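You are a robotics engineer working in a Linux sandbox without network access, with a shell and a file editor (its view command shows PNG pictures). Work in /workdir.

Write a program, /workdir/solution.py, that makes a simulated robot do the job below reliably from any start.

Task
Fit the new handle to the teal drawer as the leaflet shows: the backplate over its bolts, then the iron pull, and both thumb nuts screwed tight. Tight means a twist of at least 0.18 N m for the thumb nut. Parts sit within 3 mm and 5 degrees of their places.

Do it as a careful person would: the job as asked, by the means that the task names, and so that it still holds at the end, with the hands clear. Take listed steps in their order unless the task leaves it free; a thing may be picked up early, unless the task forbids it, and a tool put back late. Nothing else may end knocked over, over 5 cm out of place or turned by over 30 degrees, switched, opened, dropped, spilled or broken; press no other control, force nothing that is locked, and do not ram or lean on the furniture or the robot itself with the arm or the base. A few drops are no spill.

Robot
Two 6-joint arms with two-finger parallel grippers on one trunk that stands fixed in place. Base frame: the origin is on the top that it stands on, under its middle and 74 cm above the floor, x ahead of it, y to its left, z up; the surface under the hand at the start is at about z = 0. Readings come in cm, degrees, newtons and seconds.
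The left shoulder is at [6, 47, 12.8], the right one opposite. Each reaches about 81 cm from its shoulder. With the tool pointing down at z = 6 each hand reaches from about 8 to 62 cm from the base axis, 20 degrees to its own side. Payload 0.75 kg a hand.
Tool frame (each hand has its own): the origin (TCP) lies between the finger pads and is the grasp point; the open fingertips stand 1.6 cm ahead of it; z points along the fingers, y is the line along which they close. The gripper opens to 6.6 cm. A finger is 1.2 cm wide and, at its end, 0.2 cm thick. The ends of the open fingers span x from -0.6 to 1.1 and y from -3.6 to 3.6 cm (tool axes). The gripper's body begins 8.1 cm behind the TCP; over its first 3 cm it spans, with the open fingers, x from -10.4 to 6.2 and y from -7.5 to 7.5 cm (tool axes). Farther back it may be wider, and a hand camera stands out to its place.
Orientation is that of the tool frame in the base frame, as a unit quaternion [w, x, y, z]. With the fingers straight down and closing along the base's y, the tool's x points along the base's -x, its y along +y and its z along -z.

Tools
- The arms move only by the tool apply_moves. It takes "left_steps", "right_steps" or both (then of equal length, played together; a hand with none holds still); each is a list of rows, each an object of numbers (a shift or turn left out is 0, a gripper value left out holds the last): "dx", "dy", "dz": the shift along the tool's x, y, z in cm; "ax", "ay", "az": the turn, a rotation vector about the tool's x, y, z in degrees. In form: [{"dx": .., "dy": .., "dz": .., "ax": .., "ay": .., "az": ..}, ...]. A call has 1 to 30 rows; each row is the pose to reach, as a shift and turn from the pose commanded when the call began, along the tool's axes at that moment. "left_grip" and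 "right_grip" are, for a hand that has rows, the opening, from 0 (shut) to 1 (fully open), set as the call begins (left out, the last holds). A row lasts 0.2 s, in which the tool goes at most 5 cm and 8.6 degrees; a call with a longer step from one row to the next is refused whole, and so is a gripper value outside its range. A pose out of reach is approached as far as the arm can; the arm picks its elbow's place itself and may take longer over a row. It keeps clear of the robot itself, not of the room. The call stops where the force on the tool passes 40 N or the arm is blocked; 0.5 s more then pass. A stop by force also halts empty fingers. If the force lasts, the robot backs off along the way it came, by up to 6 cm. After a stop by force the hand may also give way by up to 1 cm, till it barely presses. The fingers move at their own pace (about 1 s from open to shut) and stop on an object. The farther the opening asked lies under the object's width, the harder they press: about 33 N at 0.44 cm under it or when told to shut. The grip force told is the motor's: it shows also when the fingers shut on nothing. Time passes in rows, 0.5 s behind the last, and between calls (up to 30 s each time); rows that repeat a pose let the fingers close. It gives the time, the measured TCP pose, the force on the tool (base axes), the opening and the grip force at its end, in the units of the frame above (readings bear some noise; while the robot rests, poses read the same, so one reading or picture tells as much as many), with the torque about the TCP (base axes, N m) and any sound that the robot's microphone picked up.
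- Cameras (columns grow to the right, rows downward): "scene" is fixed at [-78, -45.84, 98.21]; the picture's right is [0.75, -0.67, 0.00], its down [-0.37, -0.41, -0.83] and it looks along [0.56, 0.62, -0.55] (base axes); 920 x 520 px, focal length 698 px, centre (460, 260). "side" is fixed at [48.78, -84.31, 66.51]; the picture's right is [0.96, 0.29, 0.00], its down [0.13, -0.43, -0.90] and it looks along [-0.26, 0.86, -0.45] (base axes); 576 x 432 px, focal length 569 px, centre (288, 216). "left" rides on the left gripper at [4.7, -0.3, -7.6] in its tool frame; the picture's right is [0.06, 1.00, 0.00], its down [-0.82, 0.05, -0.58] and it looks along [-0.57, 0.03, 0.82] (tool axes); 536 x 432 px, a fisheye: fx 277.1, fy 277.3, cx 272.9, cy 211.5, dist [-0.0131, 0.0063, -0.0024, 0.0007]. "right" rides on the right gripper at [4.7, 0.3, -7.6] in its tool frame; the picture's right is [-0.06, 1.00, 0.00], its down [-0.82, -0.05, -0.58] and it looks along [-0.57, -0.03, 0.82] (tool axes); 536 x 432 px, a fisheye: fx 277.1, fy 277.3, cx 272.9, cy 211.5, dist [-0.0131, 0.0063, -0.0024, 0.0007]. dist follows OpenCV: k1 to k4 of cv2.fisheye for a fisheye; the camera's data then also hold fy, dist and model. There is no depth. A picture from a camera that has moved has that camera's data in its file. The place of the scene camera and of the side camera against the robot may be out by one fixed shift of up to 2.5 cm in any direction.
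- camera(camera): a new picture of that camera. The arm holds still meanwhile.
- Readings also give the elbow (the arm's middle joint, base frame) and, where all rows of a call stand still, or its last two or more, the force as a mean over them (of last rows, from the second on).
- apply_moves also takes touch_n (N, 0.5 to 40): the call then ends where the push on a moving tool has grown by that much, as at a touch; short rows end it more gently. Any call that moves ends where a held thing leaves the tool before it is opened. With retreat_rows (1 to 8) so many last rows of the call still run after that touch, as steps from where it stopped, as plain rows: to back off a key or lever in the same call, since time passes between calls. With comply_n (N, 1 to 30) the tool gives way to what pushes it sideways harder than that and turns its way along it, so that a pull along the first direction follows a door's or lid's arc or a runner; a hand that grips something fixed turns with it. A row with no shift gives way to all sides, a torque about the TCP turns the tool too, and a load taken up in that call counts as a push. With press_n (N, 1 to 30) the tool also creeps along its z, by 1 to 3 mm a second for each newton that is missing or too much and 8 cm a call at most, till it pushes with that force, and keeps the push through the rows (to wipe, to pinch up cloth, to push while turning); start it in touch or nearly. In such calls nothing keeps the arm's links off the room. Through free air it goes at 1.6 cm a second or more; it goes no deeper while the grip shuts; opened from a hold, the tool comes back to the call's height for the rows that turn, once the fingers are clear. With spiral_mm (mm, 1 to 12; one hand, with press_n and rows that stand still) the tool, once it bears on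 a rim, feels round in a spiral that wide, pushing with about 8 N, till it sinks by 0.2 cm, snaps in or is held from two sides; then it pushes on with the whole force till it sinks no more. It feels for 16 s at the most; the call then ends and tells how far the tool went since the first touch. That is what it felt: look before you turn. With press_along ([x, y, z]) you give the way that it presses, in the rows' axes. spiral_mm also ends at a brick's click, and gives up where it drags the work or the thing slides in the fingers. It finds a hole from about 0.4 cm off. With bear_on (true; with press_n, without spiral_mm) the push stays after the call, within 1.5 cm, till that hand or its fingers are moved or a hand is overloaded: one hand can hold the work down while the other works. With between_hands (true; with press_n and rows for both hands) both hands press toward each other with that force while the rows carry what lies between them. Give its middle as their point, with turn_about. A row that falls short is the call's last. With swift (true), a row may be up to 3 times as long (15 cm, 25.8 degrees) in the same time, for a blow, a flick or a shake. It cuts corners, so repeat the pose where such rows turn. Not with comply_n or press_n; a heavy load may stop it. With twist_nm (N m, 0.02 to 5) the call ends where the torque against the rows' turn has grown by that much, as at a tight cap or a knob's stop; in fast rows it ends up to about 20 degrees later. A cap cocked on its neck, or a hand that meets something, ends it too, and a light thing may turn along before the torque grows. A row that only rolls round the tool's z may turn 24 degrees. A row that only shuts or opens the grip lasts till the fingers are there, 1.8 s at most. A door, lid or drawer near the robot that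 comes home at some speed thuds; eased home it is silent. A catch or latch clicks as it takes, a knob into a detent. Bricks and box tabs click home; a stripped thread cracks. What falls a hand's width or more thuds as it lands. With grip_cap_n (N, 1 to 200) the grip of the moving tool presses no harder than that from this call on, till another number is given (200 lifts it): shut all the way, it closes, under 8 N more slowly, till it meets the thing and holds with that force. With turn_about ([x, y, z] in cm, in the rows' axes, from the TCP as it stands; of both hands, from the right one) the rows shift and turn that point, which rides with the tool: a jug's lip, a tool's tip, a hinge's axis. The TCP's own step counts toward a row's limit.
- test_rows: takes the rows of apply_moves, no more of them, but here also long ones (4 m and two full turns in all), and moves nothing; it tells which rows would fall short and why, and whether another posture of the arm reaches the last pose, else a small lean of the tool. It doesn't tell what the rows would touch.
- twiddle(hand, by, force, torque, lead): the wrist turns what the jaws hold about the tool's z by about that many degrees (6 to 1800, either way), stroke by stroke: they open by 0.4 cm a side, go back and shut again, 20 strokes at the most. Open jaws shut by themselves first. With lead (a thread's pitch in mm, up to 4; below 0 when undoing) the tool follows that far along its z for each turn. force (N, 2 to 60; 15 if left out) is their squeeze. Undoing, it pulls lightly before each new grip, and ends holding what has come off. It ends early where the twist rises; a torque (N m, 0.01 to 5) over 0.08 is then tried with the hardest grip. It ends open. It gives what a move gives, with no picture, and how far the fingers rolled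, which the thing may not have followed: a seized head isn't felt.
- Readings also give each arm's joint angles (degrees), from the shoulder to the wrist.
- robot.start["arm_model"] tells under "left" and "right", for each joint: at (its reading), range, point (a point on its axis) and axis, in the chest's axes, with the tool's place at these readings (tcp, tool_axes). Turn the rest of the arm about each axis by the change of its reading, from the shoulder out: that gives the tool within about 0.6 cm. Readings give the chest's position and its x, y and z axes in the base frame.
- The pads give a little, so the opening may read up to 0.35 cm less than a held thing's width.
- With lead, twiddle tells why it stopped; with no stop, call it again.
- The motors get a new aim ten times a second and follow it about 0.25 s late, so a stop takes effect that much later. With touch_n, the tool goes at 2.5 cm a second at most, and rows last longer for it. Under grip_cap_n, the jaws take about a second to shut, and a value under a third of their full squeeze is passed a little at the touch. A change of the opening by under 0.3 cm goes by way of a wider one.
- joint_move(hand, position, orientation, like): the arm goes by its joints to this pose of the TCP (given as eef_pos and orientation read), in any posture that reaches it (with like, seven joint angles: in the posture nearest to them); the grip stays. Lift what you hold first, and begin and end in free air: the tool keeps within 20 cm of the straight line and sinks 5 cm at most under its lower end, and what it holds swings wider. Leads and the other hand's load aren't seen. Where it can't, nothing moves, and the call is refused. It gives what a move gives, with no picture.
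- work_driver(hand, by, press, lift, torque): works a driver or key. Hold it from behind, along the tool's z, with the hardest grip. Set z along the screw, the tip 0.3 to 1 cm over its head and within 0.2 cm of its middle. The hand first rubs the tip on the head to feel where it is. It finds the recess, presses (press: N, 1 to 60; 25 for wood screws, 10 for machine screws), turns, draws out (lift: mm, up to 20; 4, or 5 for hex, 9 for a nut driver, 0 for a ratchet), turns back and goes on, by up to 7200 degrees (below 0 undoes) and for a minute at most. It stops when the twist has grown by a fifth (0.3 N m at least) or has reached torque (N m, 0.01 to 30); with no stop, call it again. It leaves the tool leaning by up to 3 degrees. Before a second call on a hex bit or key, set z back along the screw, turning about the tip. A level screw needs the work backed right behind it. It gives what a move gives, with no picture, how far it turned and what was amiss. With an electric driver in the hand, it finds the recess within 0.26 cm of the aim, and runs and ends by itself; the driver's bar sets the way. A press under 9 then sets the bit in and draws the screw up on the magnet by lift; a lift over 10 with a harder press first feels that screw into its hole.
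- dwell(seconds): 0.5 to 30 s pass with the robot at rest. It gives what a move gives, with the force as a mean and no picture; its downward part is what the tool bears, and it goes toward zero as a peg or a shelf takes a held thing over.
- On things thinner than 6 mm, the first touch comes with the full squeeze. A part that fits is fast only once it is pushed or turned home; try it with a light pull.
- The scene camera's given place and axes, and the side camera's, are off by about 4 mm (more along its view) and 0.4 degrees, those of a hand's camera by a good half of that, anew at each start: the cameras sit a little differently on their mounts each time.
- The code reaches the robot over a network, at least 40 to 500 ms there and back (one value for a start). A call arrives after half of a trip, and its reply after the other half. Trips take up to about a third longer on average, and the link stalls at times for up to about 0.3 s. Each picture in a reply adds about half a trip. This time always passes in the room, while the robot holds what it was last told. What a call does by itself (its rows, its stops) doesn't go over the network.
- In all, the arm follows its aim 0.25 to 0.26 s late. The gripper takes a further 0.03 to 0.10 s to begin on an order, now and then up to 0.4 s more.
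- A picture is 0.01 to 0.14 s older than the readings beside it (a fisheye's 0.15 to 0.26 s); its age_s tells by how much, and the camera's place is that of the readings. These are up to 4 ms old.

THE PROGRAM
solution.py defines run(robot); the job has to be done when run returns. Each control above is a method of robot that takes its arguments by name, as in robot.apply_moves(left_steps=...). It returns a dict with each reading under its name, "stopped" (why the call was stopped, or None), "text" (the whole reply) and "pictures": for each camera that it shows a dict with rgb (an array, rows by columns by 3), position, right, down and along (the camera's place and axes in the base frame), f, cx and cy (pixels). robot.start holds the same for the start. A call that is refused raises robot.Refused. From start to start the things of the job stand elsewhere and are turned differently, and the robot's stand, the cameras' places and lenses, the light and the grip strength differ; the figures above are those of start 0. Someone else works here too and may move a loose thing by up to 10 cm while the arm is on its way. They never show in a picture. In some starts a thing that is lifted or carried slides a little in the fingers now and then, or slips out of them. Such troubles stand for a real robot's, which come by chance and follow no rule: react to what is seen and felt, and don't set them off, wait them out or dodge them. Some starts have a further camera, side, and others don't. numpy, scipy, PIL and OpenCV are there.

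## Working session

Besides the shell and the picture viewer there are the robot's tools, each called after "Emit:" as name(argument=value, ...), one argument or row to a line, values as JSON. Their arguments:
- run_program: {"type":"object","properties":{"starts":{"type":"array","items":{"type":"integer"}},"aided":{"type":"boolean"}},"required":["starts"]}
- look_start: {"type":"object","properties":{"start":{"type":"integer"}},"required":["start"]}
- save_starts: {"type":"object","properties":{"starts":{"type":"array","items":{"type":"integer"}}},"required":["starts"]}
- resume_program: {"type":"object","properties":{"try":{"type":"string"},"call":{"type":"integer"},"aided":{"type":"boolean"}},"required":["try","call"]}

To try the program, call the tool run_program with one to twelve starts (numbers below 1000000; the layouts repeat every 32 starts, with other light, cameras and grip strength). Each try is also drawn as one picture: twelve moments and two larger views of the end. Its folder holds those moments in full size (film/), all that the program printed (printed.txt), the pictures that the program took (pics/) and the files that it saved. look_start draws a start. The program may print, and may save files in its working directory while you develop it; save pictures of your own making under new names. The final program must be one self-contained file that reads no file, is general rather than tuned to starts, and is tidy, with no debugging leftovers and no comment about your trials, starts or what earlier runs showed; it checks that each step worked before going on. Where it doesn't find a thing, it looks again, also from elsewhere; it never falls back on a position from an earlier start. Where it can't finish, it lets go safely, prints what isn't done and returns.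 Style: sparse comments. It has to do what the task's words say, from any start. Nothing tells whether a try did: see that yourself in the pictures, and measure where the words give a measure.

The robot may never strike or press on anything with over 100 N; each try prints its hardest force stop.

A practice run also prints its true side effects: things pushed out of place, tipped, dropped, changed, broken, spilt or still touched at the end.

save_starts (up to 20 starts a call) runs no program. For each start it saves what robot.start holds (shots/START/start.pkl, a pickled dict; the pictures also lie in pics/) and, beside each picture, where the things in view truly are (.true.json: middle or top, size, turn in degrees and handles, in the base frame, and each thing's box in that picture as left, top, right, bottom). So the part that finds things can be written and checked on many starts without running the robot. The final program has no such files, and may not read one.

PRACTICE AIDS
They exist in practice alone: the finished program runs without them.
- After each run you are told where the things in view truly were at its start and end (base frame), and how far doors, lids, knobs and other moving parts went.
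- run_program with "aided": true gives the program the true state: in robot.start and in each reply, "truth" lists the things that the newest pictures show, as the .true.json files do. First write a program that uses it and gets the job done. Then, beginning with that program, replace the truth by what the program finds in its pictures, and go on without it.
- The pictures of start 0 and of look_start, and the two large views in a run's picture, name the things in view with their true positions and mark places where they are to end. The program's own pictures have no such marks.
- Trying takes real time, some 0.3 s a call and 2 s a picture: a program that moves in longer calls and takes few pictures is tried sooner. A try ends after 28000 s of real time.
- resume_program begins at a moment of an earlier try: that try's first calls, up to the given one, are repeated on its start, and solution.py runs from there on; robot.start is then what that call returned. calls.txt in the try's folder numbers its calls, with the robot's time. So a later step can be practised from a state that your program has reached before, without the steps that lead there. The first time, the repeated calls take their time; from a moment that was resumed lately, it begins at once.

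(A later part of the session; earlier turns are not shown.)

```bash
cd /workdir && cat src/c_room.py
```

```text
from b_kin import *  #DEV


# ------------------------------------------------------------------- parts

def white(view):
    return np.minimum(view.r, view.b)


def grey(view):
    return view.b - 1.5 * view.r


def dark(view):
    return -view.g


def yellow(view):
    return (view.r + view.g) / 2 - view.b


def brass(view):
    return 200 * np.clip(yellow(view) / (yellow(view) + 2 * view.b + 15), 0.05, 0.4)


def teal(view):
    return np.clip((view.g - view.r) / (view.g + view.r + 20), -0.02, 0.08)


@dataclass(eq=False)
class Kind:
    name: str
    shape: Shape
    on_table: Callable
    on_drawer: Callable
    edges: tuple
    width: float
    openings: tuple
    grip_height: float
    depths: tuple
    seat: float
    turns: tuple
    shifts: tuple
    rolls: tuple

    def __post_init__(self):
        corners = np.vstack(self.shape.pieces)
        self.low, self.high = corners.min(0), corners.max(0)
        self.points = lattice(self.low, self.high)
        self.turns = np.array([turn(z=a) for a in self.turns])
        self.holes = np.array([(hole[0], 0, 0) for hole in self.shape.holes] or [(0, 0, 0)], float)
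        leans = list(itertools.product(self.shifts, (0, -12, 12, -24, 24, -35, 35), self.rolls))
        self.grasps = np.array([grasp_pose((x, y, self.grip_height), 0, pitch, roll)
                                @ pose((-0.25, 0, self.depths[1] - TIP + self.width / 2 * abs(np.radians(roll))))
                                for (x, y), pitch, roll in leans])
        self.awkward = np.array([x * x + 2 * y * y + (pitch / 15) ** 2 + 7 * (roll / max(self.rolls)) ** 2
                                 for (x, y), pitch, roll in leans])

    def image(self, view):
        return np.dstack([feature(view) for feature in self.edges]).squeeze()


@dataclass(eq=False)
class Part:
    kind: Kind
    pose: np.ndarray = None
    last: np.ndarray = None
    fitted: np.ndarray = None


def lattice(low, high, step=2.0):
    axes = [np.linspace(a, b, int(np.ceil((b - a) / step)) + 1) for a, b in zip(low, high)]
    P = np.stack(np.meshgrid(*axes), -1).reshape(-1, 3)
    return P[((P == low) | (P == high)).any(1)]


BACKPLATE = Kind("backplate", PLATE, white, white, (white,), width=3.9, openings=(6.6, 5.2), grip_height=0.2,
                 depths=(0.1, 0.55), seat=0.0, turns=(0, 180), rolls=(0, -6, 6, -12, 12),
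                 shifts=tuple(itertools.product((0, -1.6, 1.6), (0, -0.8, 0.8))))
HANDLE = Kind("pull", PULL, grey, dark, (grey, dark), width=1.3, openings=(3.6, 2.6), grip_height=BAR,
              depths=(0.3, 1.2), seat=0.4, turns=(0, 180), rolls=(0, -12, 12, -24, 24, -36, 36),
              shifts=((0, 0), (-1.5, 0), (1.5, 0)))
THUMB_NUT = Kind("thumb nut", NUT, brass, brass, (yellow,), width=2.5, openings=(4.4, 3.5), grip_height=0.65,
                 depths=(-0.1, 0.45), seat=0.9, turns=range(0, 360, 20), rolls=(0, -6, 6, -12, 12), shifts=((0, 0),))


# -------------------------------------------------------------------- room

def hand_points(width):
    """Points on the gripper's body, and on its fingertips, in the tool's frame."""
    h = width / 2
    finger = [lattice((-0.2 - 0.35 * d, h, TIP - d), (0.9 + 0.27 * d, h + 0.25 + 0.33 * d, TIP - d), 2.5)
              for d in (0, 1.5, 3, 4.5, 6)]
    finger = [np.vstack([P, P * [1, -1, 1]]) for P in finger]
    body = [lattice((-3, -7.5, -9.5), (3, 7.5, -6.2)), lattice((4, -1.1, -8.6), (6.2, 1.1, -6.6), 2.2),
            lattice((-10.4, -2.5, -12.1), (-4.4, 2.5, -8.1))]
    return np.vstack(body + finger[2:]), np.vstack(finger[:2])


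class Box:
    def __init__(self, low, high, T=np.eye(4)):
        self.inward, self.half = inv(T @ pose(np.add(low, high) / 2)), np.subtract(high, low) / 2

    def distance(self, P):
        d = abs(apply(self.inward, P)) - self.half
        return norm(np.maximum(d, 0), axis=-1) + np.minimum(d.max(-1), 0)

    def gap(self, clouds):
        """Least distance of each cloud of points; those far off get only a lower bound."""
        middle = clouds.mean(1)
        gap = self.distance(middle) - norm(clouds[0] - middle[0], axis=1).max()
        gap[gap < 7] = self.distance(clouds[gap < 7]).min(1)
        return gap

    def hides(self, eye, P):
        origin = apply(self.inward, eye)
        ray = apply(self.inward, P) - origin + 1e-9
        a, b = (-self.half - origin) / ray, (self.half - origin) / ray
        return np.maximum(np.minimum(a, b).max(-1), 0) < np.minimum(np.maximum(a, b).min(-1), 1)


class Room:
    """What the arms must keep clear of, and the choice of grasps and ways that do so."""

    def __init__(self, belief, arms, parts):
        self.belief, self.arms, self.parts = belief, arms, parts
        self.leaflet, self.rest = None, None
        self.robot = [Box((-3, -3, 0), (3, 3, 90), turn(y=-15)), Box((-5, -5, 0), (5, 5, 6))]
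        for arm in arms:
            foot = pose((arm.links.shoulder[0] - 2, arm.links.shoulder[1], 0))
            self.robot += [Box((-9, -9, 0), (9, 9, 3), foot), Box((-6, -6, 0), (6, 6, 17), foot)]

    def drawer_box(self):
        return Box((-16, -5.6, -TOP), (16, 5.6, 0), self.belief.drawer)

    def in_sight(self):
        boxes = self.robot + ([] if self.belief.base is None else [self.drawer_box()])
        return boxes + ([] if self.leaflet is None else [Box((-0.3, -21.5, -1), (0.5, 21.5, 33), self.leaflet)])

    def borders(self):
        """Furniture lines the work area on the far side and on the left, so keep within what the job takes up."""
        used = np.vstack([(0, 0, 0)] + [apply(p.pose, p.kind.points) for p in self.parts if p.pose is not None])
        far = max(used[:, 0].max() + 2, 43 if self.leaflet is None else 52)
        return [Box((0, -90, -5), (20, 90, 33), pose((far, 0, 0), (0, 35, 0))),
                Box((22, max(used[:, 1].max() + 5, 53), 0), (80, 120, 24))]

    def loose(self, but):
        boxes = [Box(p.kind.low, p.kind.high, p.pose) for p in self.parts
                 if p is not but and p.pose is not None and p.fitted is None]
        if self.rest is not None and not (but and but.kind is BACKPLATE):
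            boxes.append(Box((-8, -2.8, -1.4), (8, 2.8, 0), self.rest))
        return boxes

    def fittings(self):
        if self.belief.base is None:
            return []
        bar = [Box((-3.2, -0.7, 0), (3.2, 0.7, 4.4), self.belief.drawer) for p in self.parts
               if p.kind is HANDLE and p.fitted is not None]
        return bar + [Box((-9, -0.5, 0), (9, 0.5, 2.2), self.belief.drawer)]

    def floor(self, p):
        return TOP if self.belief.base is not None and self.drawer_box().distance([*p[:2], 1]) < 0 else 0.0

    def clearance(self, arm, q, width, part=None, cargo=None):
        T, joints, _ = arm.links.frames(q + arm.error[:6])
        body, tips = hand_points(width)
        if cargo is not None:
            body = np.vstack([body, tips, cargo])
        body, tips = apply_each(T, body), apply_each(T, tips)
        links = np.concatenate([np.linspace(joints[2], joints[4], 9, axis=1),
                                np.linspace(joints[4], T[:, :3, 3], 7, axis=1)[:, 1:4]], 1)
        gaps = [body[..., 2].min(1)]
        for box in self.in_sight() + self.borders():
            gaps += [box.gap(body), box.distance(links).min(1) - 3.8]
        for box in self.loose(part):
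            gaps += [box.gap(body), box.gap(tips) + 0.7]
        return np.min(gaps + [box.gap(body) for box in self.fittings()], 0)

    def cost(self, arm, T, width, part=None, backs=(0, 3, 6, 9)):
        """How poorly the arm can stand at each tool pose of T and back away from it; infinite where it cannot."""
        flat = T.reshape(-1, 4, 4)
        q = arm.angles(flat)
        cost = (np.maximum(42 - q[:, 2], 0) / 10) ** 2 + (q[:, 5] / 140) ** 4
        gap = np.where(arm.links.allows(q) & arm.links.allows(arm.angles(up(3) @ flat)), 2.0, 0.0)
        for back in backs:
            live = gap > 0.3
            if live.any():
                q = np.clip(arm.angles(flat[live] @ up(-back)), arm.links.low, arm.links.high)
                gap[live] = np.minimum(gap[live], self.clearance(arm, q, width, part))
        return np.where(gap > 0.3, cost + 4 * (2 - gap) ** 2, np.inf).reshape(T.shape[:-2])

    def put_costs(self, arm, part, sites, grasps):
        """Cost of setting the part on each site (rows) with each grasp (columns), and the best turn for it."""
        T = (np.array(sites)[:, None] @ part.kind.turns)[:, :, None] @ grasps
        cost = self.cost(arm, T, part.kind.openings[1], part, (0, 6))
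        return cost.min(1), cost.argmin(1)

    def take_options(self, arm, part):
        """Cost, tool pose in the part's frame and opening of the best way to take the part with each grasp."""
        kind, options = part.kind, []
        for extra, width in enumerate(kind.openings):
            G = kind.turns[:, None] @ kind.grasps
            T = part.pose @ G
            sunk = self.floor(part.pose[:3, 3]) + 0.05 - apply_each(T, hand_points(width)[1])[..., 2].min(-1)
            back = np.maximum(sunk, 0) / np.maximum(-T[..., 2, 2], 0.1)
            G[..., 3] -= back[..., None] * G[..., 2]
            aside = abs(inv(G) @ [0, 0, kind.grip_height, 1])[..., 1]
            fits = (back <= kind.depths[1] - kind.depths[0]) & (aside + kind.width / 2 + 0.35 < width / 2)
            options += zip(np.where(fits, self.cost(arm, part.pose @ G, width, part) + extra, np.inf), G,
                           itertools.repeat(width))
        costs, poses, widths = map(np.array, zip(*options))
        best = costs.argmin(0)
        return costs.min(0) + kind.awkward, poses[best, np.arange(len(best))], widths[best]

    def halfway_sites(self, part, goals):
        """Free places to set the part down for a new grasp, and the cost from each of them on to a goal."""
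        kind, D = part.kind, self.belief.drawer
        yaws = (0,) if kind is THUMB_NUT else (0, 45, 90, 135)
        sites = np.array([pose((x, y, 0), (0, 0, yaw)) for x in range(10, 42, 4) for y in range(-10, 44, 4)
                          for yaw in yaws])
        clouds = apply_each(sites, kind.points)
        gap = np.min([box.gap(clouds) for box in self.in_sight() + self.borders() + self.loose(None)], 0)
        sites = list(sites[gap > 3])
        if kind is THUMB_NUT:
            sites += [D @ pose((x, 0, 0)) for x in (-13.4, 13.4)]
        sites = np.array(sites).reshape(-1, 4, 4)
        plain = abs(kind.grasps[:, 1, 2]) + abs(kind.grasps[:, 1, 3]) < 0.01
        onward = np.full(len(sites), np.inf)
        for arm in self.arms:
            last = self.put_costs(arm, part, goals, kind.grasps[plain])[0].min(0) + kind.awkward[plain]
            some = np.argsort(last)[:3]
            first = self.put_costs(arm, part, sites, kind.grasps[plain][some])[0]
            onward = np.minimum(onward, (first + last[some]).min(1))
        return sites[onward < np.inf], onward[onward < np.inf] + (10 if kind is THUMB_NUT else 20)

    def plan_grasp(self, part, goals):
        """The arm, grasp and opening that bring the part to a goal most easily, if need be by a halfway site."""
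        takes = {arm: self.take_options(arm, part) for arm in self.arms}

        def best(sites, onward, count):
            plans = []
            for arm, (costs, grasps, widths) in takes.items():
                some = [i for i in np.argsort(costs)[:count] if costs[i] < np.inf]
                if some and len(sites):
                    put = (self.put_costs(arm, part, sites, grasps[some])[0] + onward).min(0)
                    plans += [(costs[i] + c, arm, grasps[i], widths[i]) for i, c in zip(some, put)]
            return min(plans, key=lambda plan: plan[0], default=(np.inf,))

        plan = best(goals, 0, None)
        if plan[0] > 12:
            sites, onward = self.halfway_sites(part, goals)
            plan = min(plan, best(sites, onward[:, None], 10), key=lambda plan: plan[0])
        if plan[0] == np.inf:
            raise Trouble(f"no hand can take the {part.kind.name} where it lies")
        return plan

    def plan_site(self, arm, goals):
        """Where to bring what the arm holds: the index of a goal or None, and the part's pose there."""
        part, grasp = arm.load, inv(arm.hold)[None]
        cost, turns = self.put_costs(arm, part, goals, grasp)
        if cost.min() < np.inf:
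            i = cost.argmin()
            return i, goals[i] @ part.kind.turns[turns[i, 0]]
        sites, onward = self.halfway_sites(part, goals)
        cost, turns = self.put_costs(arm, part, sites, grasp)
        if not np.isfinite(cost).any():
            return None, part.pose
        i = (cost[:, 0] + onward).argmin()
        return None, sites[i] @ part.kind.turns[turns[i, 0]]

    def route(self, arm, T):
        """Postures that lead to T: up as far as needed, across by the joints, and down."""
        def posture(T):
            return np.clip(arm.angles(T), arm.links.low, arm.links.high)

        def gap(*qs):
            way = np.vstack([np.linspace(a, b, int(abs(b - a).max() / 2.5) + 2) for a, b in zip(qs, qs[1:])])
            return self.clearance(arm, way, arm.width, arm.load, cargo).min()

        cargo = apply(arm.hold, arm.load.kind.points) if arm.load else np.zeros((0, 3))
        out, down = ([posture(up(z) @ end) for z in range(0, 32, 4)] for end in (arm.tool, T))
        pairs = sorted(itertools.product(range(len(out)), repeat=2), key=sum)
        hub = posture(grasp_pose((24, 26 * arm.sign, 33), 0))
        for margin, via in ((3, []), (1.5, []), (1.5, [hub]), (0.5, [hub])):
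            for i, j in pairs:
                if gap(out[i], *via, down[j]) > margin:
                    return out[1:i + 1] + via + down[j::-1]
        raise Trouble("there is no clear way for the arm")

    def viewpoint(self, arms, points, distances, used=()):
        """The arm and tool pose from which most of the points are seen, away from the places in `used`."""
        plans = []
        for arm in arms:
            T = np.array([grasp_pose(points.mean(0), heading, pitch) @ pose([0.17 * d, 0, -d] - arm.mount[:3, 3])
                          for heading in range(0, 360, 15) for pitch in (-30, -10, 10, 30) for d in distances])
            cost = self.cost(arm, T, OPEN, backs=(0, -3))
            clear = arm.unhidden(OPEN)
            for c, tool in zip(cost[cost < np.inf], T[cost < np.inf]):
                eye = (tool @ arm.mount)[:3, 3]
                seen = sample(clear, arm.lens.pixels(apply(inv(tool @ arm.mount), points)))
                seen *= ~np.any([box.hides(eye, points + [0, 0, 0.3]) for box in self.in_sight()], 0)
                sight = eye - points.mean(0)
                c += 30 * (1 - seen.mean()) + 15 * (1 - unit(sight)[2]) + 0.25 * norm(sight)
                plans.append((c + sum(max(0, 12 - norm(eye - p)) for p in used), arm, tool))
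        if not plans:
            raise Trouble("no hand gets near enough to look")
        return min(plans, key=lambda plan: plan[0])[1:]
```

```bash
cd /workdir && cat src/d_eyes.py
```

```text
from c_room import *  #DEV
note = show = lambda *a: None  #DEV


# -------------------------------------------------------------- perception

class Eyes:
    """Finds things in pictures. `front` is the drawer's pose as the last picture showed it."""

    def __init__(self, room):
        self.room, self.belief = room, room.belief
        self.front = None
        self.leaflet_votes = 0

    def fit_fingers(self, arm, view):
        if arm.finger_fits < 3 and arm.width > OPEN - 0.15:
            C, H, S = self.belief.expect(arm, drawer=False)
            image = np.dstack([-view.g, 2 * view.b - 2.6 * view.r, 0.5 * view.g])
            fit = Fit(view, fingers(OPEN), image, C, S, (16, 10, 5, 2, 2), arm.lens.clear)
            if fit.share > 0.85:
                self.belief.absorb(H, S, fit)
                arm.finger_fits += 1

    def look(self, arm):
        view = arm.look()
        self.fit_fingers(arm, view)
        return view

    @staticmethod
    def spot_drawer(view, middle=(28, 5), radius=30, cell=0.6):
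        return match(view, teal(view), FRONT, up(TOP), middle, radius, range(0, 180, 4), 0.02, cell, 1.5)[0]

    def fit_drawer(self, arm, view, clear, begin=None):
        C, H, S = self.belief.expect(arm, drawer=True)
        near = C if begin is None else begin
        for part in self.room.parts:
            if part.fitted is not None:
                clear = clear * (1 - view.cover(part.kind.shape, near @ part.fitted, 4))
        strays = []

        def marks(C):
            found = chips(view, C, clear * (1 - view.cover(BOLTS, C, 3)))[:, :3]
            apart = norm(found[:, None] - CHIPS, axis=2)
            known = apart.min(1) < 0.5
            strays.append((~known).sum())
            return CHIPS[apart.argmin(1)[known]], view.pixels(apply(C, found[known]))

        fit = Fit(view, FRONT, view.g - view.r, C, S, (14, 8, 5, 3, 2), clear, marks, 2, begin=begin)
        fit.sound = fit.share > 0.7 and fit.good > 40 and strays[-1] <= 3 + 2 * fit.marks
        note(' drawer', fit.share, fit.good, fit.marks, strays[-1], fit.shift)  #LOG
        view.items = getattr(view, 'items', []) + [(FRONT, fit.C), (BOLTS, fit.C)]; show('drawer', view, view.items)  #LOG
        return H, S, fit

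    def follow_drawer(self, arm, view, clear=None):
        """Update the drawer's pose and the arm's errors from a picture; search for the drawer if it has moved."""
        belief, clear = self.belief, view.clear if clear is None else clear
        H, S, fit = self.fit_drawer(arm, view, clear) if arm.calibrated else (None, None, None)
        if not (fit and fit.sound):
            W = self.spot_drawer(view, belief.drawer[:3, 3], 16, 0.4)[1]
            C = Fit(view, FRONT, view.g - view.r, inv(view.T) @ W, spread(0.5, 2), (20, 12, 6, 4), clear, least=2).C
            kept, trials = (belief.base, belief.x.copy(), belief.P.copy()), []
            anew = arm.calibrated or not any(other.calibrated for other in self.room.arms)
            for flip in (turn(), turn(z=180)):
                if anew or norm((W - belief.drawer)[:2, 3]) > 4.5:
                    belief.place_drawer(W @ flip)
                if abs(yaw_of(inv(belief.drawer) @ W @ flip)) < 90:
                    trials.append((belief.base, *self.fit_drawer(arm, view, clear, C @ flip)))
            belief.base, H, S, fit = max(trials, key=lambda trial: trial[3].marks + trial[3].share)
            if fit.share < 0.7 or fit.good < 40:
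                belief.base, belief.x[:], belief.P = kept
                raise Trouble("the drawer is not where it was")
        belief.absorb(H, S, fit)
        view.T, arm.calibrated = arm.camera, True
        self.front = view.T @ fit.C

    def open_table(self, view):
        """Mask of the pixels that show the table."""
        h, w = view.r.shape
        rays = view.rays(np.stack(np.meshgrid(np.arange(1.5, w, 4), np.arange(1.5, h, 4)), -1)) @ view.T[:3, :3].T
        eye = view.T[:3, 3]
        ground = eye + rays * eye[2] / np.maximum(-rays[..., 2:], 0.05)
        shown = ~np.any([box.hides(eye, ground) for box in self.room.in_sight()], 0) & (rays[..., 2] < -0.25)
        return view.clear * cv2.resize(cv2.erode(shown.astype(np.float32), None), (w, h),
                                       interpolation=cv2.INTER_NEAREST)

    def find_leaflet(self, view):
        places = np.array([pose((x, y, 0), (0, 0, yaw)) for x in np.arange(40, 58, 0.75) for y in range(-22, 38)
                           for yaw in range(-10, 11, 2)]) @ turn(y=35)
        rim = np.array([(0, y, 0) for y in range(-20, 21, 2)] + [(0, s * 21, z) for s in (1, -1) for z in range(1, 20, 2)])
        inward = 0.7 * np.array([(0, 0, 1)] * 21 + [(0, -1, 0)] * 10 + [(0, 1, 0)] * 10)
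        light = np.log(cv2.GaussianBlur(white(view), (0, 0), 1) + 10)
        clear = view.clear * (1 - view.cover(FRONT, inv(view.T) @ self.belief.drawer, 4))
        inner, outer = (view.pixels(apply_each(inv(view.T) @ places, P)) for P in (rim + inward, rim - inward))
        step = np.clip(sample(light, inner) - sample(light, outer), -0.1, 0.4) - 0.12
        self.leaflet_votes = self.leaflet_votes + (step * sample(clear, inner) * sample(clear, outer)).sum(1)
        if self.leaflet_votes.max() > 3:
            self.room.leaflet = places[self.leaflet_votes.argmax()]
        note(' leaflet', self.leaflet_votes.max(), untwist(places[self.leaflet_votes.argmax()] @ turn(y=-35) @ pose((9.6, 0, 0))))  #LOG

    def measure(self, view, kind, W, table=None):
        """How well the part's outline shows near the pose W, from 0 to 1, and its pose."""
        on_table = self.room.floor(W[:3, 3]) == 0
        clear = view.clear if not on_table else self.open_table(view) if table is None else table
        C, image = inv(view.T) @ W, kind.image(view)
        far = norm(C[:3, 3])
        reaches = (int(np.clip(300 / far, 5, 20)), int(np.clip(150 / far, 4, 10)), 4, 2, 2)
        long = kind is not THUMB_NUT
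        step = 3 if long else 2
        fit = Fit(view, kind.shape, image, C, spread(1, 1, 0.1, 0.4, 0.4, 4 if long else 0.01), reaches, clear, step=step)
        if long:
            leaning = Fit(view, kind.shape, image, fit.C, spread(0.5, 0.5, 0.6, 4, 4, 2), (8, 4, 2, 2), clear, step=step)
            fit = leaning if leaning.good > 1.08 * fit.good + 3 else fit
        whole = len(kind.shape.outline(inv(fit.C)[:3, 3], step / view.f[0])[0])
        quality = fit.good / max(fit.seen, (0.4 if long else 0.7) * whole) - 0.3 * max(abs(fit.swell) - 1, 0)
        return quality, view.T @ fit.C

    def search(self, view, kind):
        """All that looks like a loose part of this kind, as (quality, pose)."""
        table, eye, D = self.open_table(view), view.T[:3, 3], self.belief.drawer
        ahead = view.T[:3, :3] @ [0, -0.42, 0.91]
        middle = eye + ahead * eye[2] / max(-ahead[2], 0.6)
        levels = [(z, kind.on_table, table, middle, min(14 + 0.7 * eye[2], 42))
                  for z in ((0, 1.4) if kind is BACKPLATE else (0,))]
        if eye[2] > TOP + 8:
            levels.append((TOP + min(kind.seat, 0.2), kind.on_drawer, view.clear, D[:3, 3], 16))
        found, long = [], kind is not THUMB_NUT
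        for z, feature, clear, middle, radius in levels:
            for score, W in match(view, feature(view), kind.shape, up(z), middle, radius,
                                  range(0, 180, 4) if long else (0,), 4 if long else 12, 0.3 if long else 0.2,
                                  count=2 if long else 5, clear=clear):
                if score > 0.45 and self.may_lie(kind, W):
                    quality, W = self.measure(view, kind, W, table)
                    found.append((min(quality, score + 0.15), W))
                    note('  cand', kind.name, score, quality, untwist(W))  #LOG
        show('search', view, [(kind.shape, inv(view.T) @ W) for q, W in found if q > .4])  #LOG
        return sorted(found, key=lambda f: -f[0])

    def may_lie(self, kind, W):
        x, y, z = p = W[:3, 3]
        taken = [(self.belief.drawer @ part.fitted)[:2, 3] for part in self.room.parts
                 if part.kind is kind and part.fitted is not None]
        return (-10 < x < 56 and -48 < y < 66 and abs(self.room.floor(p) - z) < 5
                and all(norm(p[:2] - other) > 2 for other in taken))

    def follow_load(self, arm, view):
        """Measure where the held part sits in the fingers; gives the pixels that it leaves clear."""
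        kind, to_camera = arm.load.kind, inv(arm.mount)
        image, A = kind.image(view), adjoint(inv(arm.taken))
        give = (0.25, 0.08, 0.1, 1.5, 2, 1) if kind is THUMB_NUT else (0.4, 0.12, 0.25, 4, 4, 1.5)

        def attempt(hold, slack):
            return Fit(view, kind.shape, image, to_camera @ arm.taken, slack ** 2 * A @ spread(*give) @ A.T,
                       (14, 8, 4, 2, 2), step=2.5, begin=to_camera @ hold)

        fit = attempt(arm.hold, 1)
        if fit.share < 0.75 or abs(fit.swell) > 0.9:
            slid = [pose((x, 0, z), (roll, pitch, 0)) @ arm.hold for x, z, roll, pitch in (
                (0, 0, 0, 0), (1, 0, 0, 0), (-1, 0, 0, 0), (0, 0.6, 0, 0), (0, 0, 0, 10), (0, 0, 0, -10),
                (0, 0, 0, 22), (0, 0, 0, -22), (0, 0, 15, 0), (0, 0, -15, 0))]
            fit = max([fit] + [attempt(hold, 2.5) for hold in slid], key=lambda f: f.good)
            if fit.share > 0.6:
                arm.taken = arm.mount @ fit.C
        note(' held', fit.share, fit.swell, untwist(turn(y=180) @ arm.mount @ fit.C))  #LOG
        view.items = [(kind.shape, fit.C)]  #LOG
        if fit.share < 0.45:
            show('held', view, view.items)  #LOG
            raise Trouble(f"the {kind.name} cannot be made out in the fingers")
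        arm.hold = arm.mount @ fit.C
        return view.clear * (1 - view.cover(kind.shape, fit.C, 3))
```

```bash
cd /workdir && cat src/e_job.py src/z_dev.py
```

```text
from d_eyes import *  #DEV


# --------------------------------------------------------------------- job

LOOKOUTS = ((36, 18), (17, 24), (40, 36), (20, 4), (8, 22), (26, 46))
TIGHT = 0.26


class Unfinished(Exception):
    pass


class Job:
    def __init__(self, robot):
        self.robot, self.belief = robot, Belief()
        self.arms = [Arm(robot, side, self.belief.x[slot]) for side, slot in Belief.SLOTS.items()]
        self.parts = [Part(BACKPLATE), Part(HANDLE), Part(THUMB_NUT), Part(THUMB_NUT)]
        self.room = Room(self.belief, self.arms, self.parts)
        self.eyes = Eyes(self.room)
        self.false_leads = []

    def persist(self, step, tries, *arguments):
        for _ in range(tries):
            try:
                return step(*arguments)
            except (Trouble, self.robot.Refused) as trouble:
                reason = str(trouble)
                print("Trying again:", reason)
                note('^^^', [t[:3] for n in ('backplate', 'iron pull', 'thumb') for t in true(n)])  #LOG
        raise Unfinished(reason)

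    # moving

    def travel(self, arm, T, width=None):
        for other in self.arms:
            if other is not arm:
                self.park(other)
        self.arm = arm
        way = [arm.q] + self.room.route(arm, T)
        if width is not None and width > arm.width + 0.3 and len(way) > 2:
            arm.follow(way[1:-1], 3)
            way = way[-2:]
        arm.follow(way[1:], 3, rest=3, width=width)
        arm.trim_lag(way[-2])

    def park(self, arm):
        if arm.sign * arm.tool[1, 3] < 41 or arm.tool[2, 3] < 28:
            arm.follow(self.room.route(arm, grasp_pose((27, 45 * arm.sign, 33), 0)), 3, rest=2)

    def let_go(self):
        arm, part = self.arm, self.arm.load
        part.pose, arm.load = arm.tool @ arm.hold, None
        arm.grip(part.kind.openings[1])
        arm.slide(arm.tool @ up(-4))

    # finding

    def lookouts(self, first):
        for some in (LOOKOUTS[:2], LOOKOUTS[2:]):
            for arm in sorted(self.arms, key=lambda arm: arm is not first):
                for x, y in some:
                    poses = np.array([grasp_pose((x, y * arm.sign, z), 0, pitch, roll * arm.sign)
                                      for z in (33, 28) for pitch, roll in ((0, 0), (8, -12), (12, -25))])
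                    cost = self.room.cost(arm, poses, OPEN, backs=(0,)) + 0.5 * np.arange(len(poses))
                    if cost.min() < np.inf:
                        yield arm, poses[cost.argmin()]

    def find_drawer(self):
        for arm in self.arms:
            self.eyes.fit_fingers(arm, arm.lens)
        views = [View(picture) for picture in self.robot.start["pictures"].values()] if self.belief.base is None else []
        score, W = max(map(self.eyes.spot_drawer, views), key=lambda found: found[0], default=(0, None))
        note('drawer hint', score, untwist(W))  #LOG
        for arm, T in self.lookouts(self.arms[0]):
            if score > 0.6:
                break
            self.travel(arm, T, OPEN)
            score, W = self.eyes.spot_drawer(self.eyes.look(arm))
        if score <= 0.6:
            raise Trouble("the drawer is not in view")
        self.belief.place_drawer(W)
        self.study_drawer(self.arms[0])

    def study_drawer(self, arm):
        """Two views of the drawer give its place and how far the arm's readings are off."""
        used = []
        for distances in ((26, 32, 40), (18, 23, 29, 36)):
            top = apply(self.belief.drawer, lattice((-16, -5.6, 0), (16, 5.6, 0), 3))
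            self.travel(*self.room.viewpoint([arm], top, distances, used), OPEN)
            self.eyes.follow_drawer(arm, self.eyes.look(arm))
            used.append(arm.camera[:3, 3])
        note('calibrated', arm.side, arm.error, untwist(self.belief.drawer))  #LOG

    def view_from(self, arm, T):
        if not arm.calibrated:
            self.study_drawer(arm)
        self.travel(arm, T, OPEN)
        return self.eyes.look(arm)

    def take_in(self, view, parts, least=0.62, near=None):
        """Give each of the parts that has no known place the likeliest one in the picture."""
        for kind in {part.kind: None for part in parts if part.pose is None}:
            found = [(quality - 0.2 * sum(norm(W[:2, 3] - p) < 2 for k, p in self.false_leads if k is kind), W)
                     for quality, W in self.eyes.search(view, kind)]
            for quality, W in sorted(found, key=lambda f: (0 if near is None else 0.02 * norm(f[1][:3, 3] - near)) - f[0]):
                alike = [part for part in self.parts if part.kind is kind]
                missing = [part for part in parts if part.kind is kind and part.pose is None]
                known = any(p.pose is not None and norm((p.pose - W)[:2, 3]) < 2.2 for p in alike)
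                if quality > least and missing and not known:
                    self.set_place(missing[0], W)

    def set_place(self, part, W):
        part.pose = W
        if part.kind is BACKPLATE and abs(W[2, 3] - 1.4) < 0.5:
            self.room.rest = W

    def survey(self):
        views = [self.view_from(arm, T) for arm, T in itertools.islice(self.lookouts(self.arms[0]), 2)]
        for view in views:
            self.eyes.find_leaflet(view)
        for view in views:
            self.take_in(view, self.parts)

    def find(self, part):
        """Look for a part, first about the place where it was last known and then all over the table."""
        used = []
        for radius, distances in ((7, (24, 30, 38)), (13, (34, 42)), (13, (34, 42))) if part.last is not None else ():
            around = part.last * [1, 1, 0] + lathe([(radius, 0), (radius / 2, 0), (1, 0)], n=10)
            around[:, 2] = [self.room.floor(p) for p in around]
            arms = [arm for arm in self.arms if arm.calibrated]
            view = self.view_from(*self.room.viewpoint(arms, around, distances, used))
            used.append(view.T[:3, 3])
            self.take_in(view, [part], near=part.last)
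            if part.pose is not None:
                return
        others = [part] + [other for other in self.parts if other is not part]
        for least in (0.62, 0.42):
            for arm, T in self.lookouts(self.arms[part.kind is THUMB_NUT]):
                view = self.view_from(arm, T)
                if self.room.leaflet is None:
                    self.eyes.find_leaflet(view)
                self.take_in(view, others if least > 0.5 else [part], least)
                if part.pose is not None:
                    return
        raise Unfinished(f"the {part.kind.name} is not to be seen")

    def look_again(self, part):
        """Measure the part from where the hand is; follow it if it has moved."""
        view, before = self.eyes.look(self.arm), part.pose
        if before[2, 3] > TOP - 2:
            self.belief.loosen_drawer()
            self.eyes.follow_drawer(self.arm, view)
        quality, W = self.eyes.measure(view, part.kind, before)
        note(' part', part.kind.name, quality, untwist(inv(before) @ W)); show('part', view, [(part.kind.shape, inv(view.T) @ W)])  #LOG
        if quality < 0.7:
            part.pose, part.last = None, before[:3, 3]
            self.take_in(view, [part], max(quality, 0.55), part.last)
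        if part.pose is before or (part.pose is None and quality > 0.55):
            self.set_place(part, W)
        if part.pose is None:
            self.false_leads.append((part.kind, before[:2, 3]))
            raise Trouble(f"the {part.kind.name} is not where it was")

    # handling

    def pick(self, part, goals):
        _, arm, grasp, width = self.room.plan_grasp(part, goals)
        note('plan', part.kind.name, _, arm.side, untwist(grasp @ turn(y=180)), width)  #LOG
        if not arm.calibrated:
            self.study_drawer(arm)
        planned = part.pose @ grasp
        bearable = self.room.cost(arm, planned, width, part) + 4
        self.travel(arm, planned @ up(-9), width)
        for back in (3.5, 0, None):
            self.look_again(part)
            T = part.pose @ grasp
            off = untwist(inv(planned) @ T)
            if norm(off[:3]) > (2.5 if back else 0.6) or norm(off[3:]) > 12 or self.room.cost(arm, T, width, part) > bearable:
                raise Trouble(f"the {part.kind.name} has moved")
            planned = T
            if back is not None:
                arm.slide(T @ up(-back), 1.5 if back else 0.7)
            else:
                arm.settle(T, (0.15, 0.15, 0.12, 1, 2, 1) if part.kind is THUMB_NUT else (0.3, 0.15, 0.13, 1, 2, 1))
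        hold = inv(arm.tool) @ part.pose
        hold[1, 3] -= (hold @ [0, 0, part.kind.grip_height, 1])[1]
        arm.load, arm.hold, arm.taken = part, hold, hold
        arm.grip(0)
        note('grasped', arm.width, untwist(turn(y=180) @ hold))  #LOG
        arm.slide(arm.tool @ up(-3))

    def watch(self):
        """Measure the drawer, and the held part, anew; gives the part's pose in the drawer's frame."""
        arm = self.arm
        view = self.eyes.look(arm)
        clear = self.eyes.follow_load(arm, view)
        self.belief.loosen_drawer()
        self.eyes.follow_drawer(arm, view, clear)
        return inv(self.eyes.front) @ arm.tool @ arm.hold

    def set_down(self, W):
        arm = self.arm
        self.travel(arm, up(3) @ W @ inv(arm.hold))
        T = W @ inv(arm.hold)
        lowest = apply(T, hand_points(arm.load.kind.openings[1])[1])[:, 2].min()
        arm.slide(up(max(self.room.floor(W[:3, 3]) - lowest, 0) + 0.05) @ T, 0.5)
        part = arm.load
        self.let_go()
        part.pose = W

    def slip_on(self, W):
        """Bring the held part over the bolts that stand at W, see that they enter it, lower it and let go."""
        arm, part = self.arm, self.arm.load
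        nut = part.kind is THUMB_NUT
        self.travel(arm, up(TOP + BOLT + 2.2 - W[2, 3]) @ W @ inv(arm.hold))
        self.watch()
        seat = min((seat @ R for seat in self.seats(part) for R in part.kind.turns),
                   key=lambda seat: norm(untwist(inv(self.eyes.front @ seat) @ W) * [1, 1, 1, 0, 0, 0.3]))
        seat[2, 3] = 0

        def tool_at(z, aside=(0, 0)):
            return self.eyes.front @ pose((*aside, z)) @ seat @ inv(arm.hold)

        def offset():
            holes = apply(self.watch(), part.kind.holes) - apply(seat, part.kind.holes)
            note('  holes', holes.ravel(), arm.lag[1], [t[:3] for t in true({'pull': 'iron pull', 'thumb nut': 'thumb'}.get(part.kind.name, 'backplate')) if t[0][2] > 10])  #LOG
            return norm(holes[:, :2], axis=1).max(), holes[:, 2].max()

        if norm((tool_at(BOLT + 2.2) - arm.tool)[:3, 3]) > 2.5:
            raise Trouble("the drawer or the held part has moved")
        for aside in [(0, 0)] * 3 + [(0.13, 0), (-0.13, 0), (0, 0.13), (0, -0.13)]:
            arm.slide(tool_at(BOLT + 1, aside), 0.7)
            offset()
            arm.settle(tool_at(BOLT + 0.6, aside), (0.06, 0.06, 0.25, 1, 0.6, 4 if nut else 0.25), arm.hold)
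            arm.slide(tool_at(BOLT - 0.8, aside), 0.35)
            arm.settle(tool_at(BOLT - (0.4 if nut else 0.8), aside), (0.15, 0.15, 0.15 if nut else 0.3, 3, 1.5, 5), arm.hold, 3)
            miss, height = offset()
            if miss < 0.3 and height < BOLT - (0.15 if nut else 0.35):
                break
            arm.slide(up(0.9) @ arm.tool, 0.7)
        else:
            raise Trouble(f"the {part.kind.name} does not go over its bolts")
        if not nut:
            T = tool_at(part.kind.seat + 0.25)
            arm.slide(up(max(TOP + 0.2 - apply(T, hand_points(part.kind.openings[1])[1])[:, 2].min(), 0)) @ T, 0.4)
        self.let_go()
        part.pose = self.eyes.front @ (pose((*seat[:2, 3], 1.55)) if nut else up(part.kind.seat) @ seat)
        self.look_again(part)

    def seats(self, part):
        if part.kind is not THUMB_NUT:
            return [up(part.kind.seat)]
        taken = [other.fitted[0, 3] for other in self.parts if other.kind is THUMB_NUT and other.fitted is not None]
        return [pose((x, 0, 1.55)) for x in (SPAN, -SPAN) if x not in taken]

    def seat_of(self, part):
        """The seat that the part has been seen on, if any."""
        if part.pose is None or self.arm.load:
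            return None
        X = inv(self.eyes.front) @ part.pose
        for seat in self.seats(part):
            off = min((apply(X @ R, part.kind.holes) - apply(seat, part.kind.holes) for R in part.kind.turns), key=norm)
            if norm(off) < 3: note('  seat?', off.ravel(), tilt_of(X))  #LOG
            if (abs(off) < ((0.45, 0.45, 1) if part.kind is THUMB_NUT else (0.25, 0.2, 0.28))).all() and tilt_of(X) < 4:
                return seat
        return None

    def bring(self, part):
        """Carry the part to its seat, by way of a new grasp if need be."""
        for _ in range(4):
            if not self.arm.load and part.pose is None:
                self.find(part)
                if self.seat_of(part) is not None:
                    self.travel(*self.room.viewpoint([self.arm], apply(part.pose, part.kind.points), (17, 22, 28)))
                    self.look_again(part)
            if self.seat_of(part) is not None:
                return self.seat_of(part)
            goals = [self.belief.drawer @ seat for seat in self.seats(part)]
            if not self.arm.load:
                self.pick(part, goals)
            goal, W = self.room.plan_site(self.arm, goals)
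            note('site', goal, untwist(W))  #LOG
            if goal is None:
                self.set_down(W)
            else:
                self.slip_on(W)
        raise Trouble(f"the {part.kind.name} is not in its place yet")

    # screwing

    def screwing_pose(self, arm, seat, height):
        """Upright tool over a bolt with the fingertips at this height and the wrist in the middle of its roll."""
        T = self.eyes.front @ grasp_pose((*seat[:2, 3], height + TIP), 0)
        return T @ turn(z=-arm.angles(T)[5])

    def screw(self, part, seat):
        rolls = np.arange(-130, 131, 10)

        def sweep(arm):
            T = self.screwing_pose(arm, seat, 1.2) @ np.array([turn(z=roll) for roll in rolls])
            cost = self.room.cost(arm, T, 3.5, part, (0,))
            runs, count = ndi.label(cost < cost.min() + 7)
            free = runs == 1 + np.argmax(np.bincount(runs, minlength=2)[1:])
            return (cost.min() + 0.3 * (~free).sum() - (arm is self.arm), arm, rolls[free]) if count else (np.inf,)

        plan = min(map(sweep, self.arms), key=lambda plan: plan[0])
        if plan[0] == np.inf:
            raise Unfinished("no hand can stand upright over the bolt")
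        _, arm, (low, *_, high) = plan
        if not arm.calibrated:
            self.study_drawer(arm)
        along = [wrap(yaw_of(inv(self.screwing_pose(arm, seat, 0)) @ self.eyes.front) + a) for a in (60, -60, 120, -120)]
        facing = turn(z=np.clip(min(along, key=abs), low, high))
        self.travel(arm, self.screwing_pose(arm, seat, 4.6) @ facing, 3.7)
        self.look_again(part)
        if self.seat_of(part) is None:
            raise Trouble("the thumb nut is off its bolt")
        arm.slide(self.screwing_pose(arm, seat, 1.5) @ facing, 0.6)
        self.look_again(part)
        T = self.screwing_pose(arm, seat, 1.3) @ facing
        arm.settle(T, (0.07, 0.07, 0.12, 0.8, 0.8, 5), up(1.2))
        note('screw', arm.side, low, high, untwist(inv(T) @ arm.tool))  #LOG
        stance = arm.angles(T) + SAG

        def roll(to, step, wait, **options):
            begin = arm.q[5] + arm.lag[5]
            angles = [begin] * wait + list(np.linspace(begin, to, int(abs(to - begin) / step) + 2)[1:])
            return arm.send([np.r_[stance[:5], angle] for angle in angles], **options)

        turned, firm, held = 0, 0, 0
        for _ in range(40):
            roll(arm.q[5], 20, 1, width=3.5)
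            roll(low, 22, 0)
            arm.grip(0, 35 if firm else 8)
            if abs(arm.width - part.kind.width) > 0.4:
                arm.grip(3.7)
                raise Trouble("the fingers missed the thumb nut")
            if firm:
                step = min(4 + 4 * firm, 20)
                roll(min(low + 8 * step, high), step, 0)
                held = held + 1 if arm.torque > TIGHT else 0
                firm = 0 if arm.torque < 0.11 else firm + (not held)
            else:
                firm = int(not roll(high, 22, 0, twist_nm=0.1) or turned > 2300)
            turned += arm.q[5] - low
            note('  stroke', round(turned), firm, held, arm.torque, arm.lag[5], arm.width, (inv(self.eyes.front) @ arm.tool @ up(TIP))[:3, 3], [t[:3] for t in true('thumb') if norm(t[0][:2] - arm.tool[:2, 3]) < 4])  #LOG
            if held == 2 or firm > 8:
                break
        roll(arm.q[5], 20, 1, width=3.7)
        roll(arm.angles(T)[5], 22, 0)
        arm.slide(arm.tool @ up(-3.5))
        if held < 2:
            raise Trouble("the thumb nut did not come tight")

    def fit(self, part):
        seat = self.bring(part)
        if part.kind is THUMB_NUT:
            self.screw(part, seat)
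            seat = pose((*seat[:2, 3], part.kind.seat))
        part.fitted = seat

    def leave(self):
        arm = self.arm
        if arm.load:
            self.set_down(self.room.plan_site(arm, [])[1])
        if arm.width < 3:
            arm.grip(3.7)
        for arm in self.arms:
            self.park(arm)

    def work(self):
        try:
            self.persist(self.find_drawer, 3)
            self.persist(self.survey, 3)
            for part in self.parts:
                self.persist(self.fit, 12, part)
                print(f"The {part.kind.name} is fitted.")
        except Unfinished as reason:
            print(f"Stopped: {reason}.")
            print("Not fitted:", ", ".join(part.kind.name for part in self.parts if part.fitted is None))
        try:
            self.persist(self.leave, 3)
        except Unfinished as reason:
            print(f"The hands are not clear: {reason}.")


def run(robot):
    Job(robot).work()
import pickle, time, traceback
np.set_printoptions(precision=2,suppress=True,linewidth=200)
class _Rec:
    def __init__(s,robot):
        s.r=robot; s.start=robot.start; s.Refused=robot.Refused; s.log=[('start',{},robot.start)]; s.n=0; s.truth=robot.start.get('truth',[])
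    def __getattr__(s,name):
        def f(**kw):
            r=getattr(s.r,name)(**kw); s.n+=1; s.log.append((name,kw,r)); s.truth=r.get('truth',s.truth)
            extra=[l for l in r['text'].split('\n') if not l.startswith(('t:','left_','right_','chest','head pan','taken','left joints','right joints','stops so far'))]
            if extra and 'torque grew' not in extra[0]: note('  !',name,' | '.join(extra)[:160])
            return r
        return f
REC=None; _k=[0]
def note(*a): print(REC.n if REC else '',*[round(float(x),2) if isinstance(x,(float,np.floating)) else x for x in a])
def show(tag,v,items):
    sc=1.5; im=cv2.resize(np.clip(v.rgb[...,::-1],0,255).astype(np.uint8),None,fx=sc,fy=sc,interpolation=cv2.INTER_CUBIC)
    cols=[(0,0,255),(0,255,0),(255,0,255),(0,255,255),(255,128,0)]
    for k,(sh,C) in enumerate(items):
        P=sh if isinstance(sh,np.ndarray) else sh.outline(inv(C)[:3,3],5/v.f[0])[0]
        for u in v.pixels(apply(C,P)):
            if abs(u).max()<3000: cv2.circle(im,tuple(np.round(((u+.5)*sc-.5)*8).astype(int)),6,cols[k%5],-1,cv2.LINE_AA,3)
    _k[0]+=1; cv2.imwrite(f'd{REC.n:03d}_{_k[0]:03d}_{tag}.jpg',im,[1,88])
def true(name): return [(t['centre'],t['yaw'],t['tilt'],t['foot_top_z']) for t in REC.truth if name in t['name']]
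_run=run
def run(robot):
    global REC
    REC=_Rec(robot); t0=time.process_time()
    try: _run(REC)
    except Exception: traceback.print_exc(); raise
    finally:
        print('cpu',round(time.process_time()-t0)); pickle.dump(REC.log,open('log.pkl','wb'))
        print(' '*1600)
```

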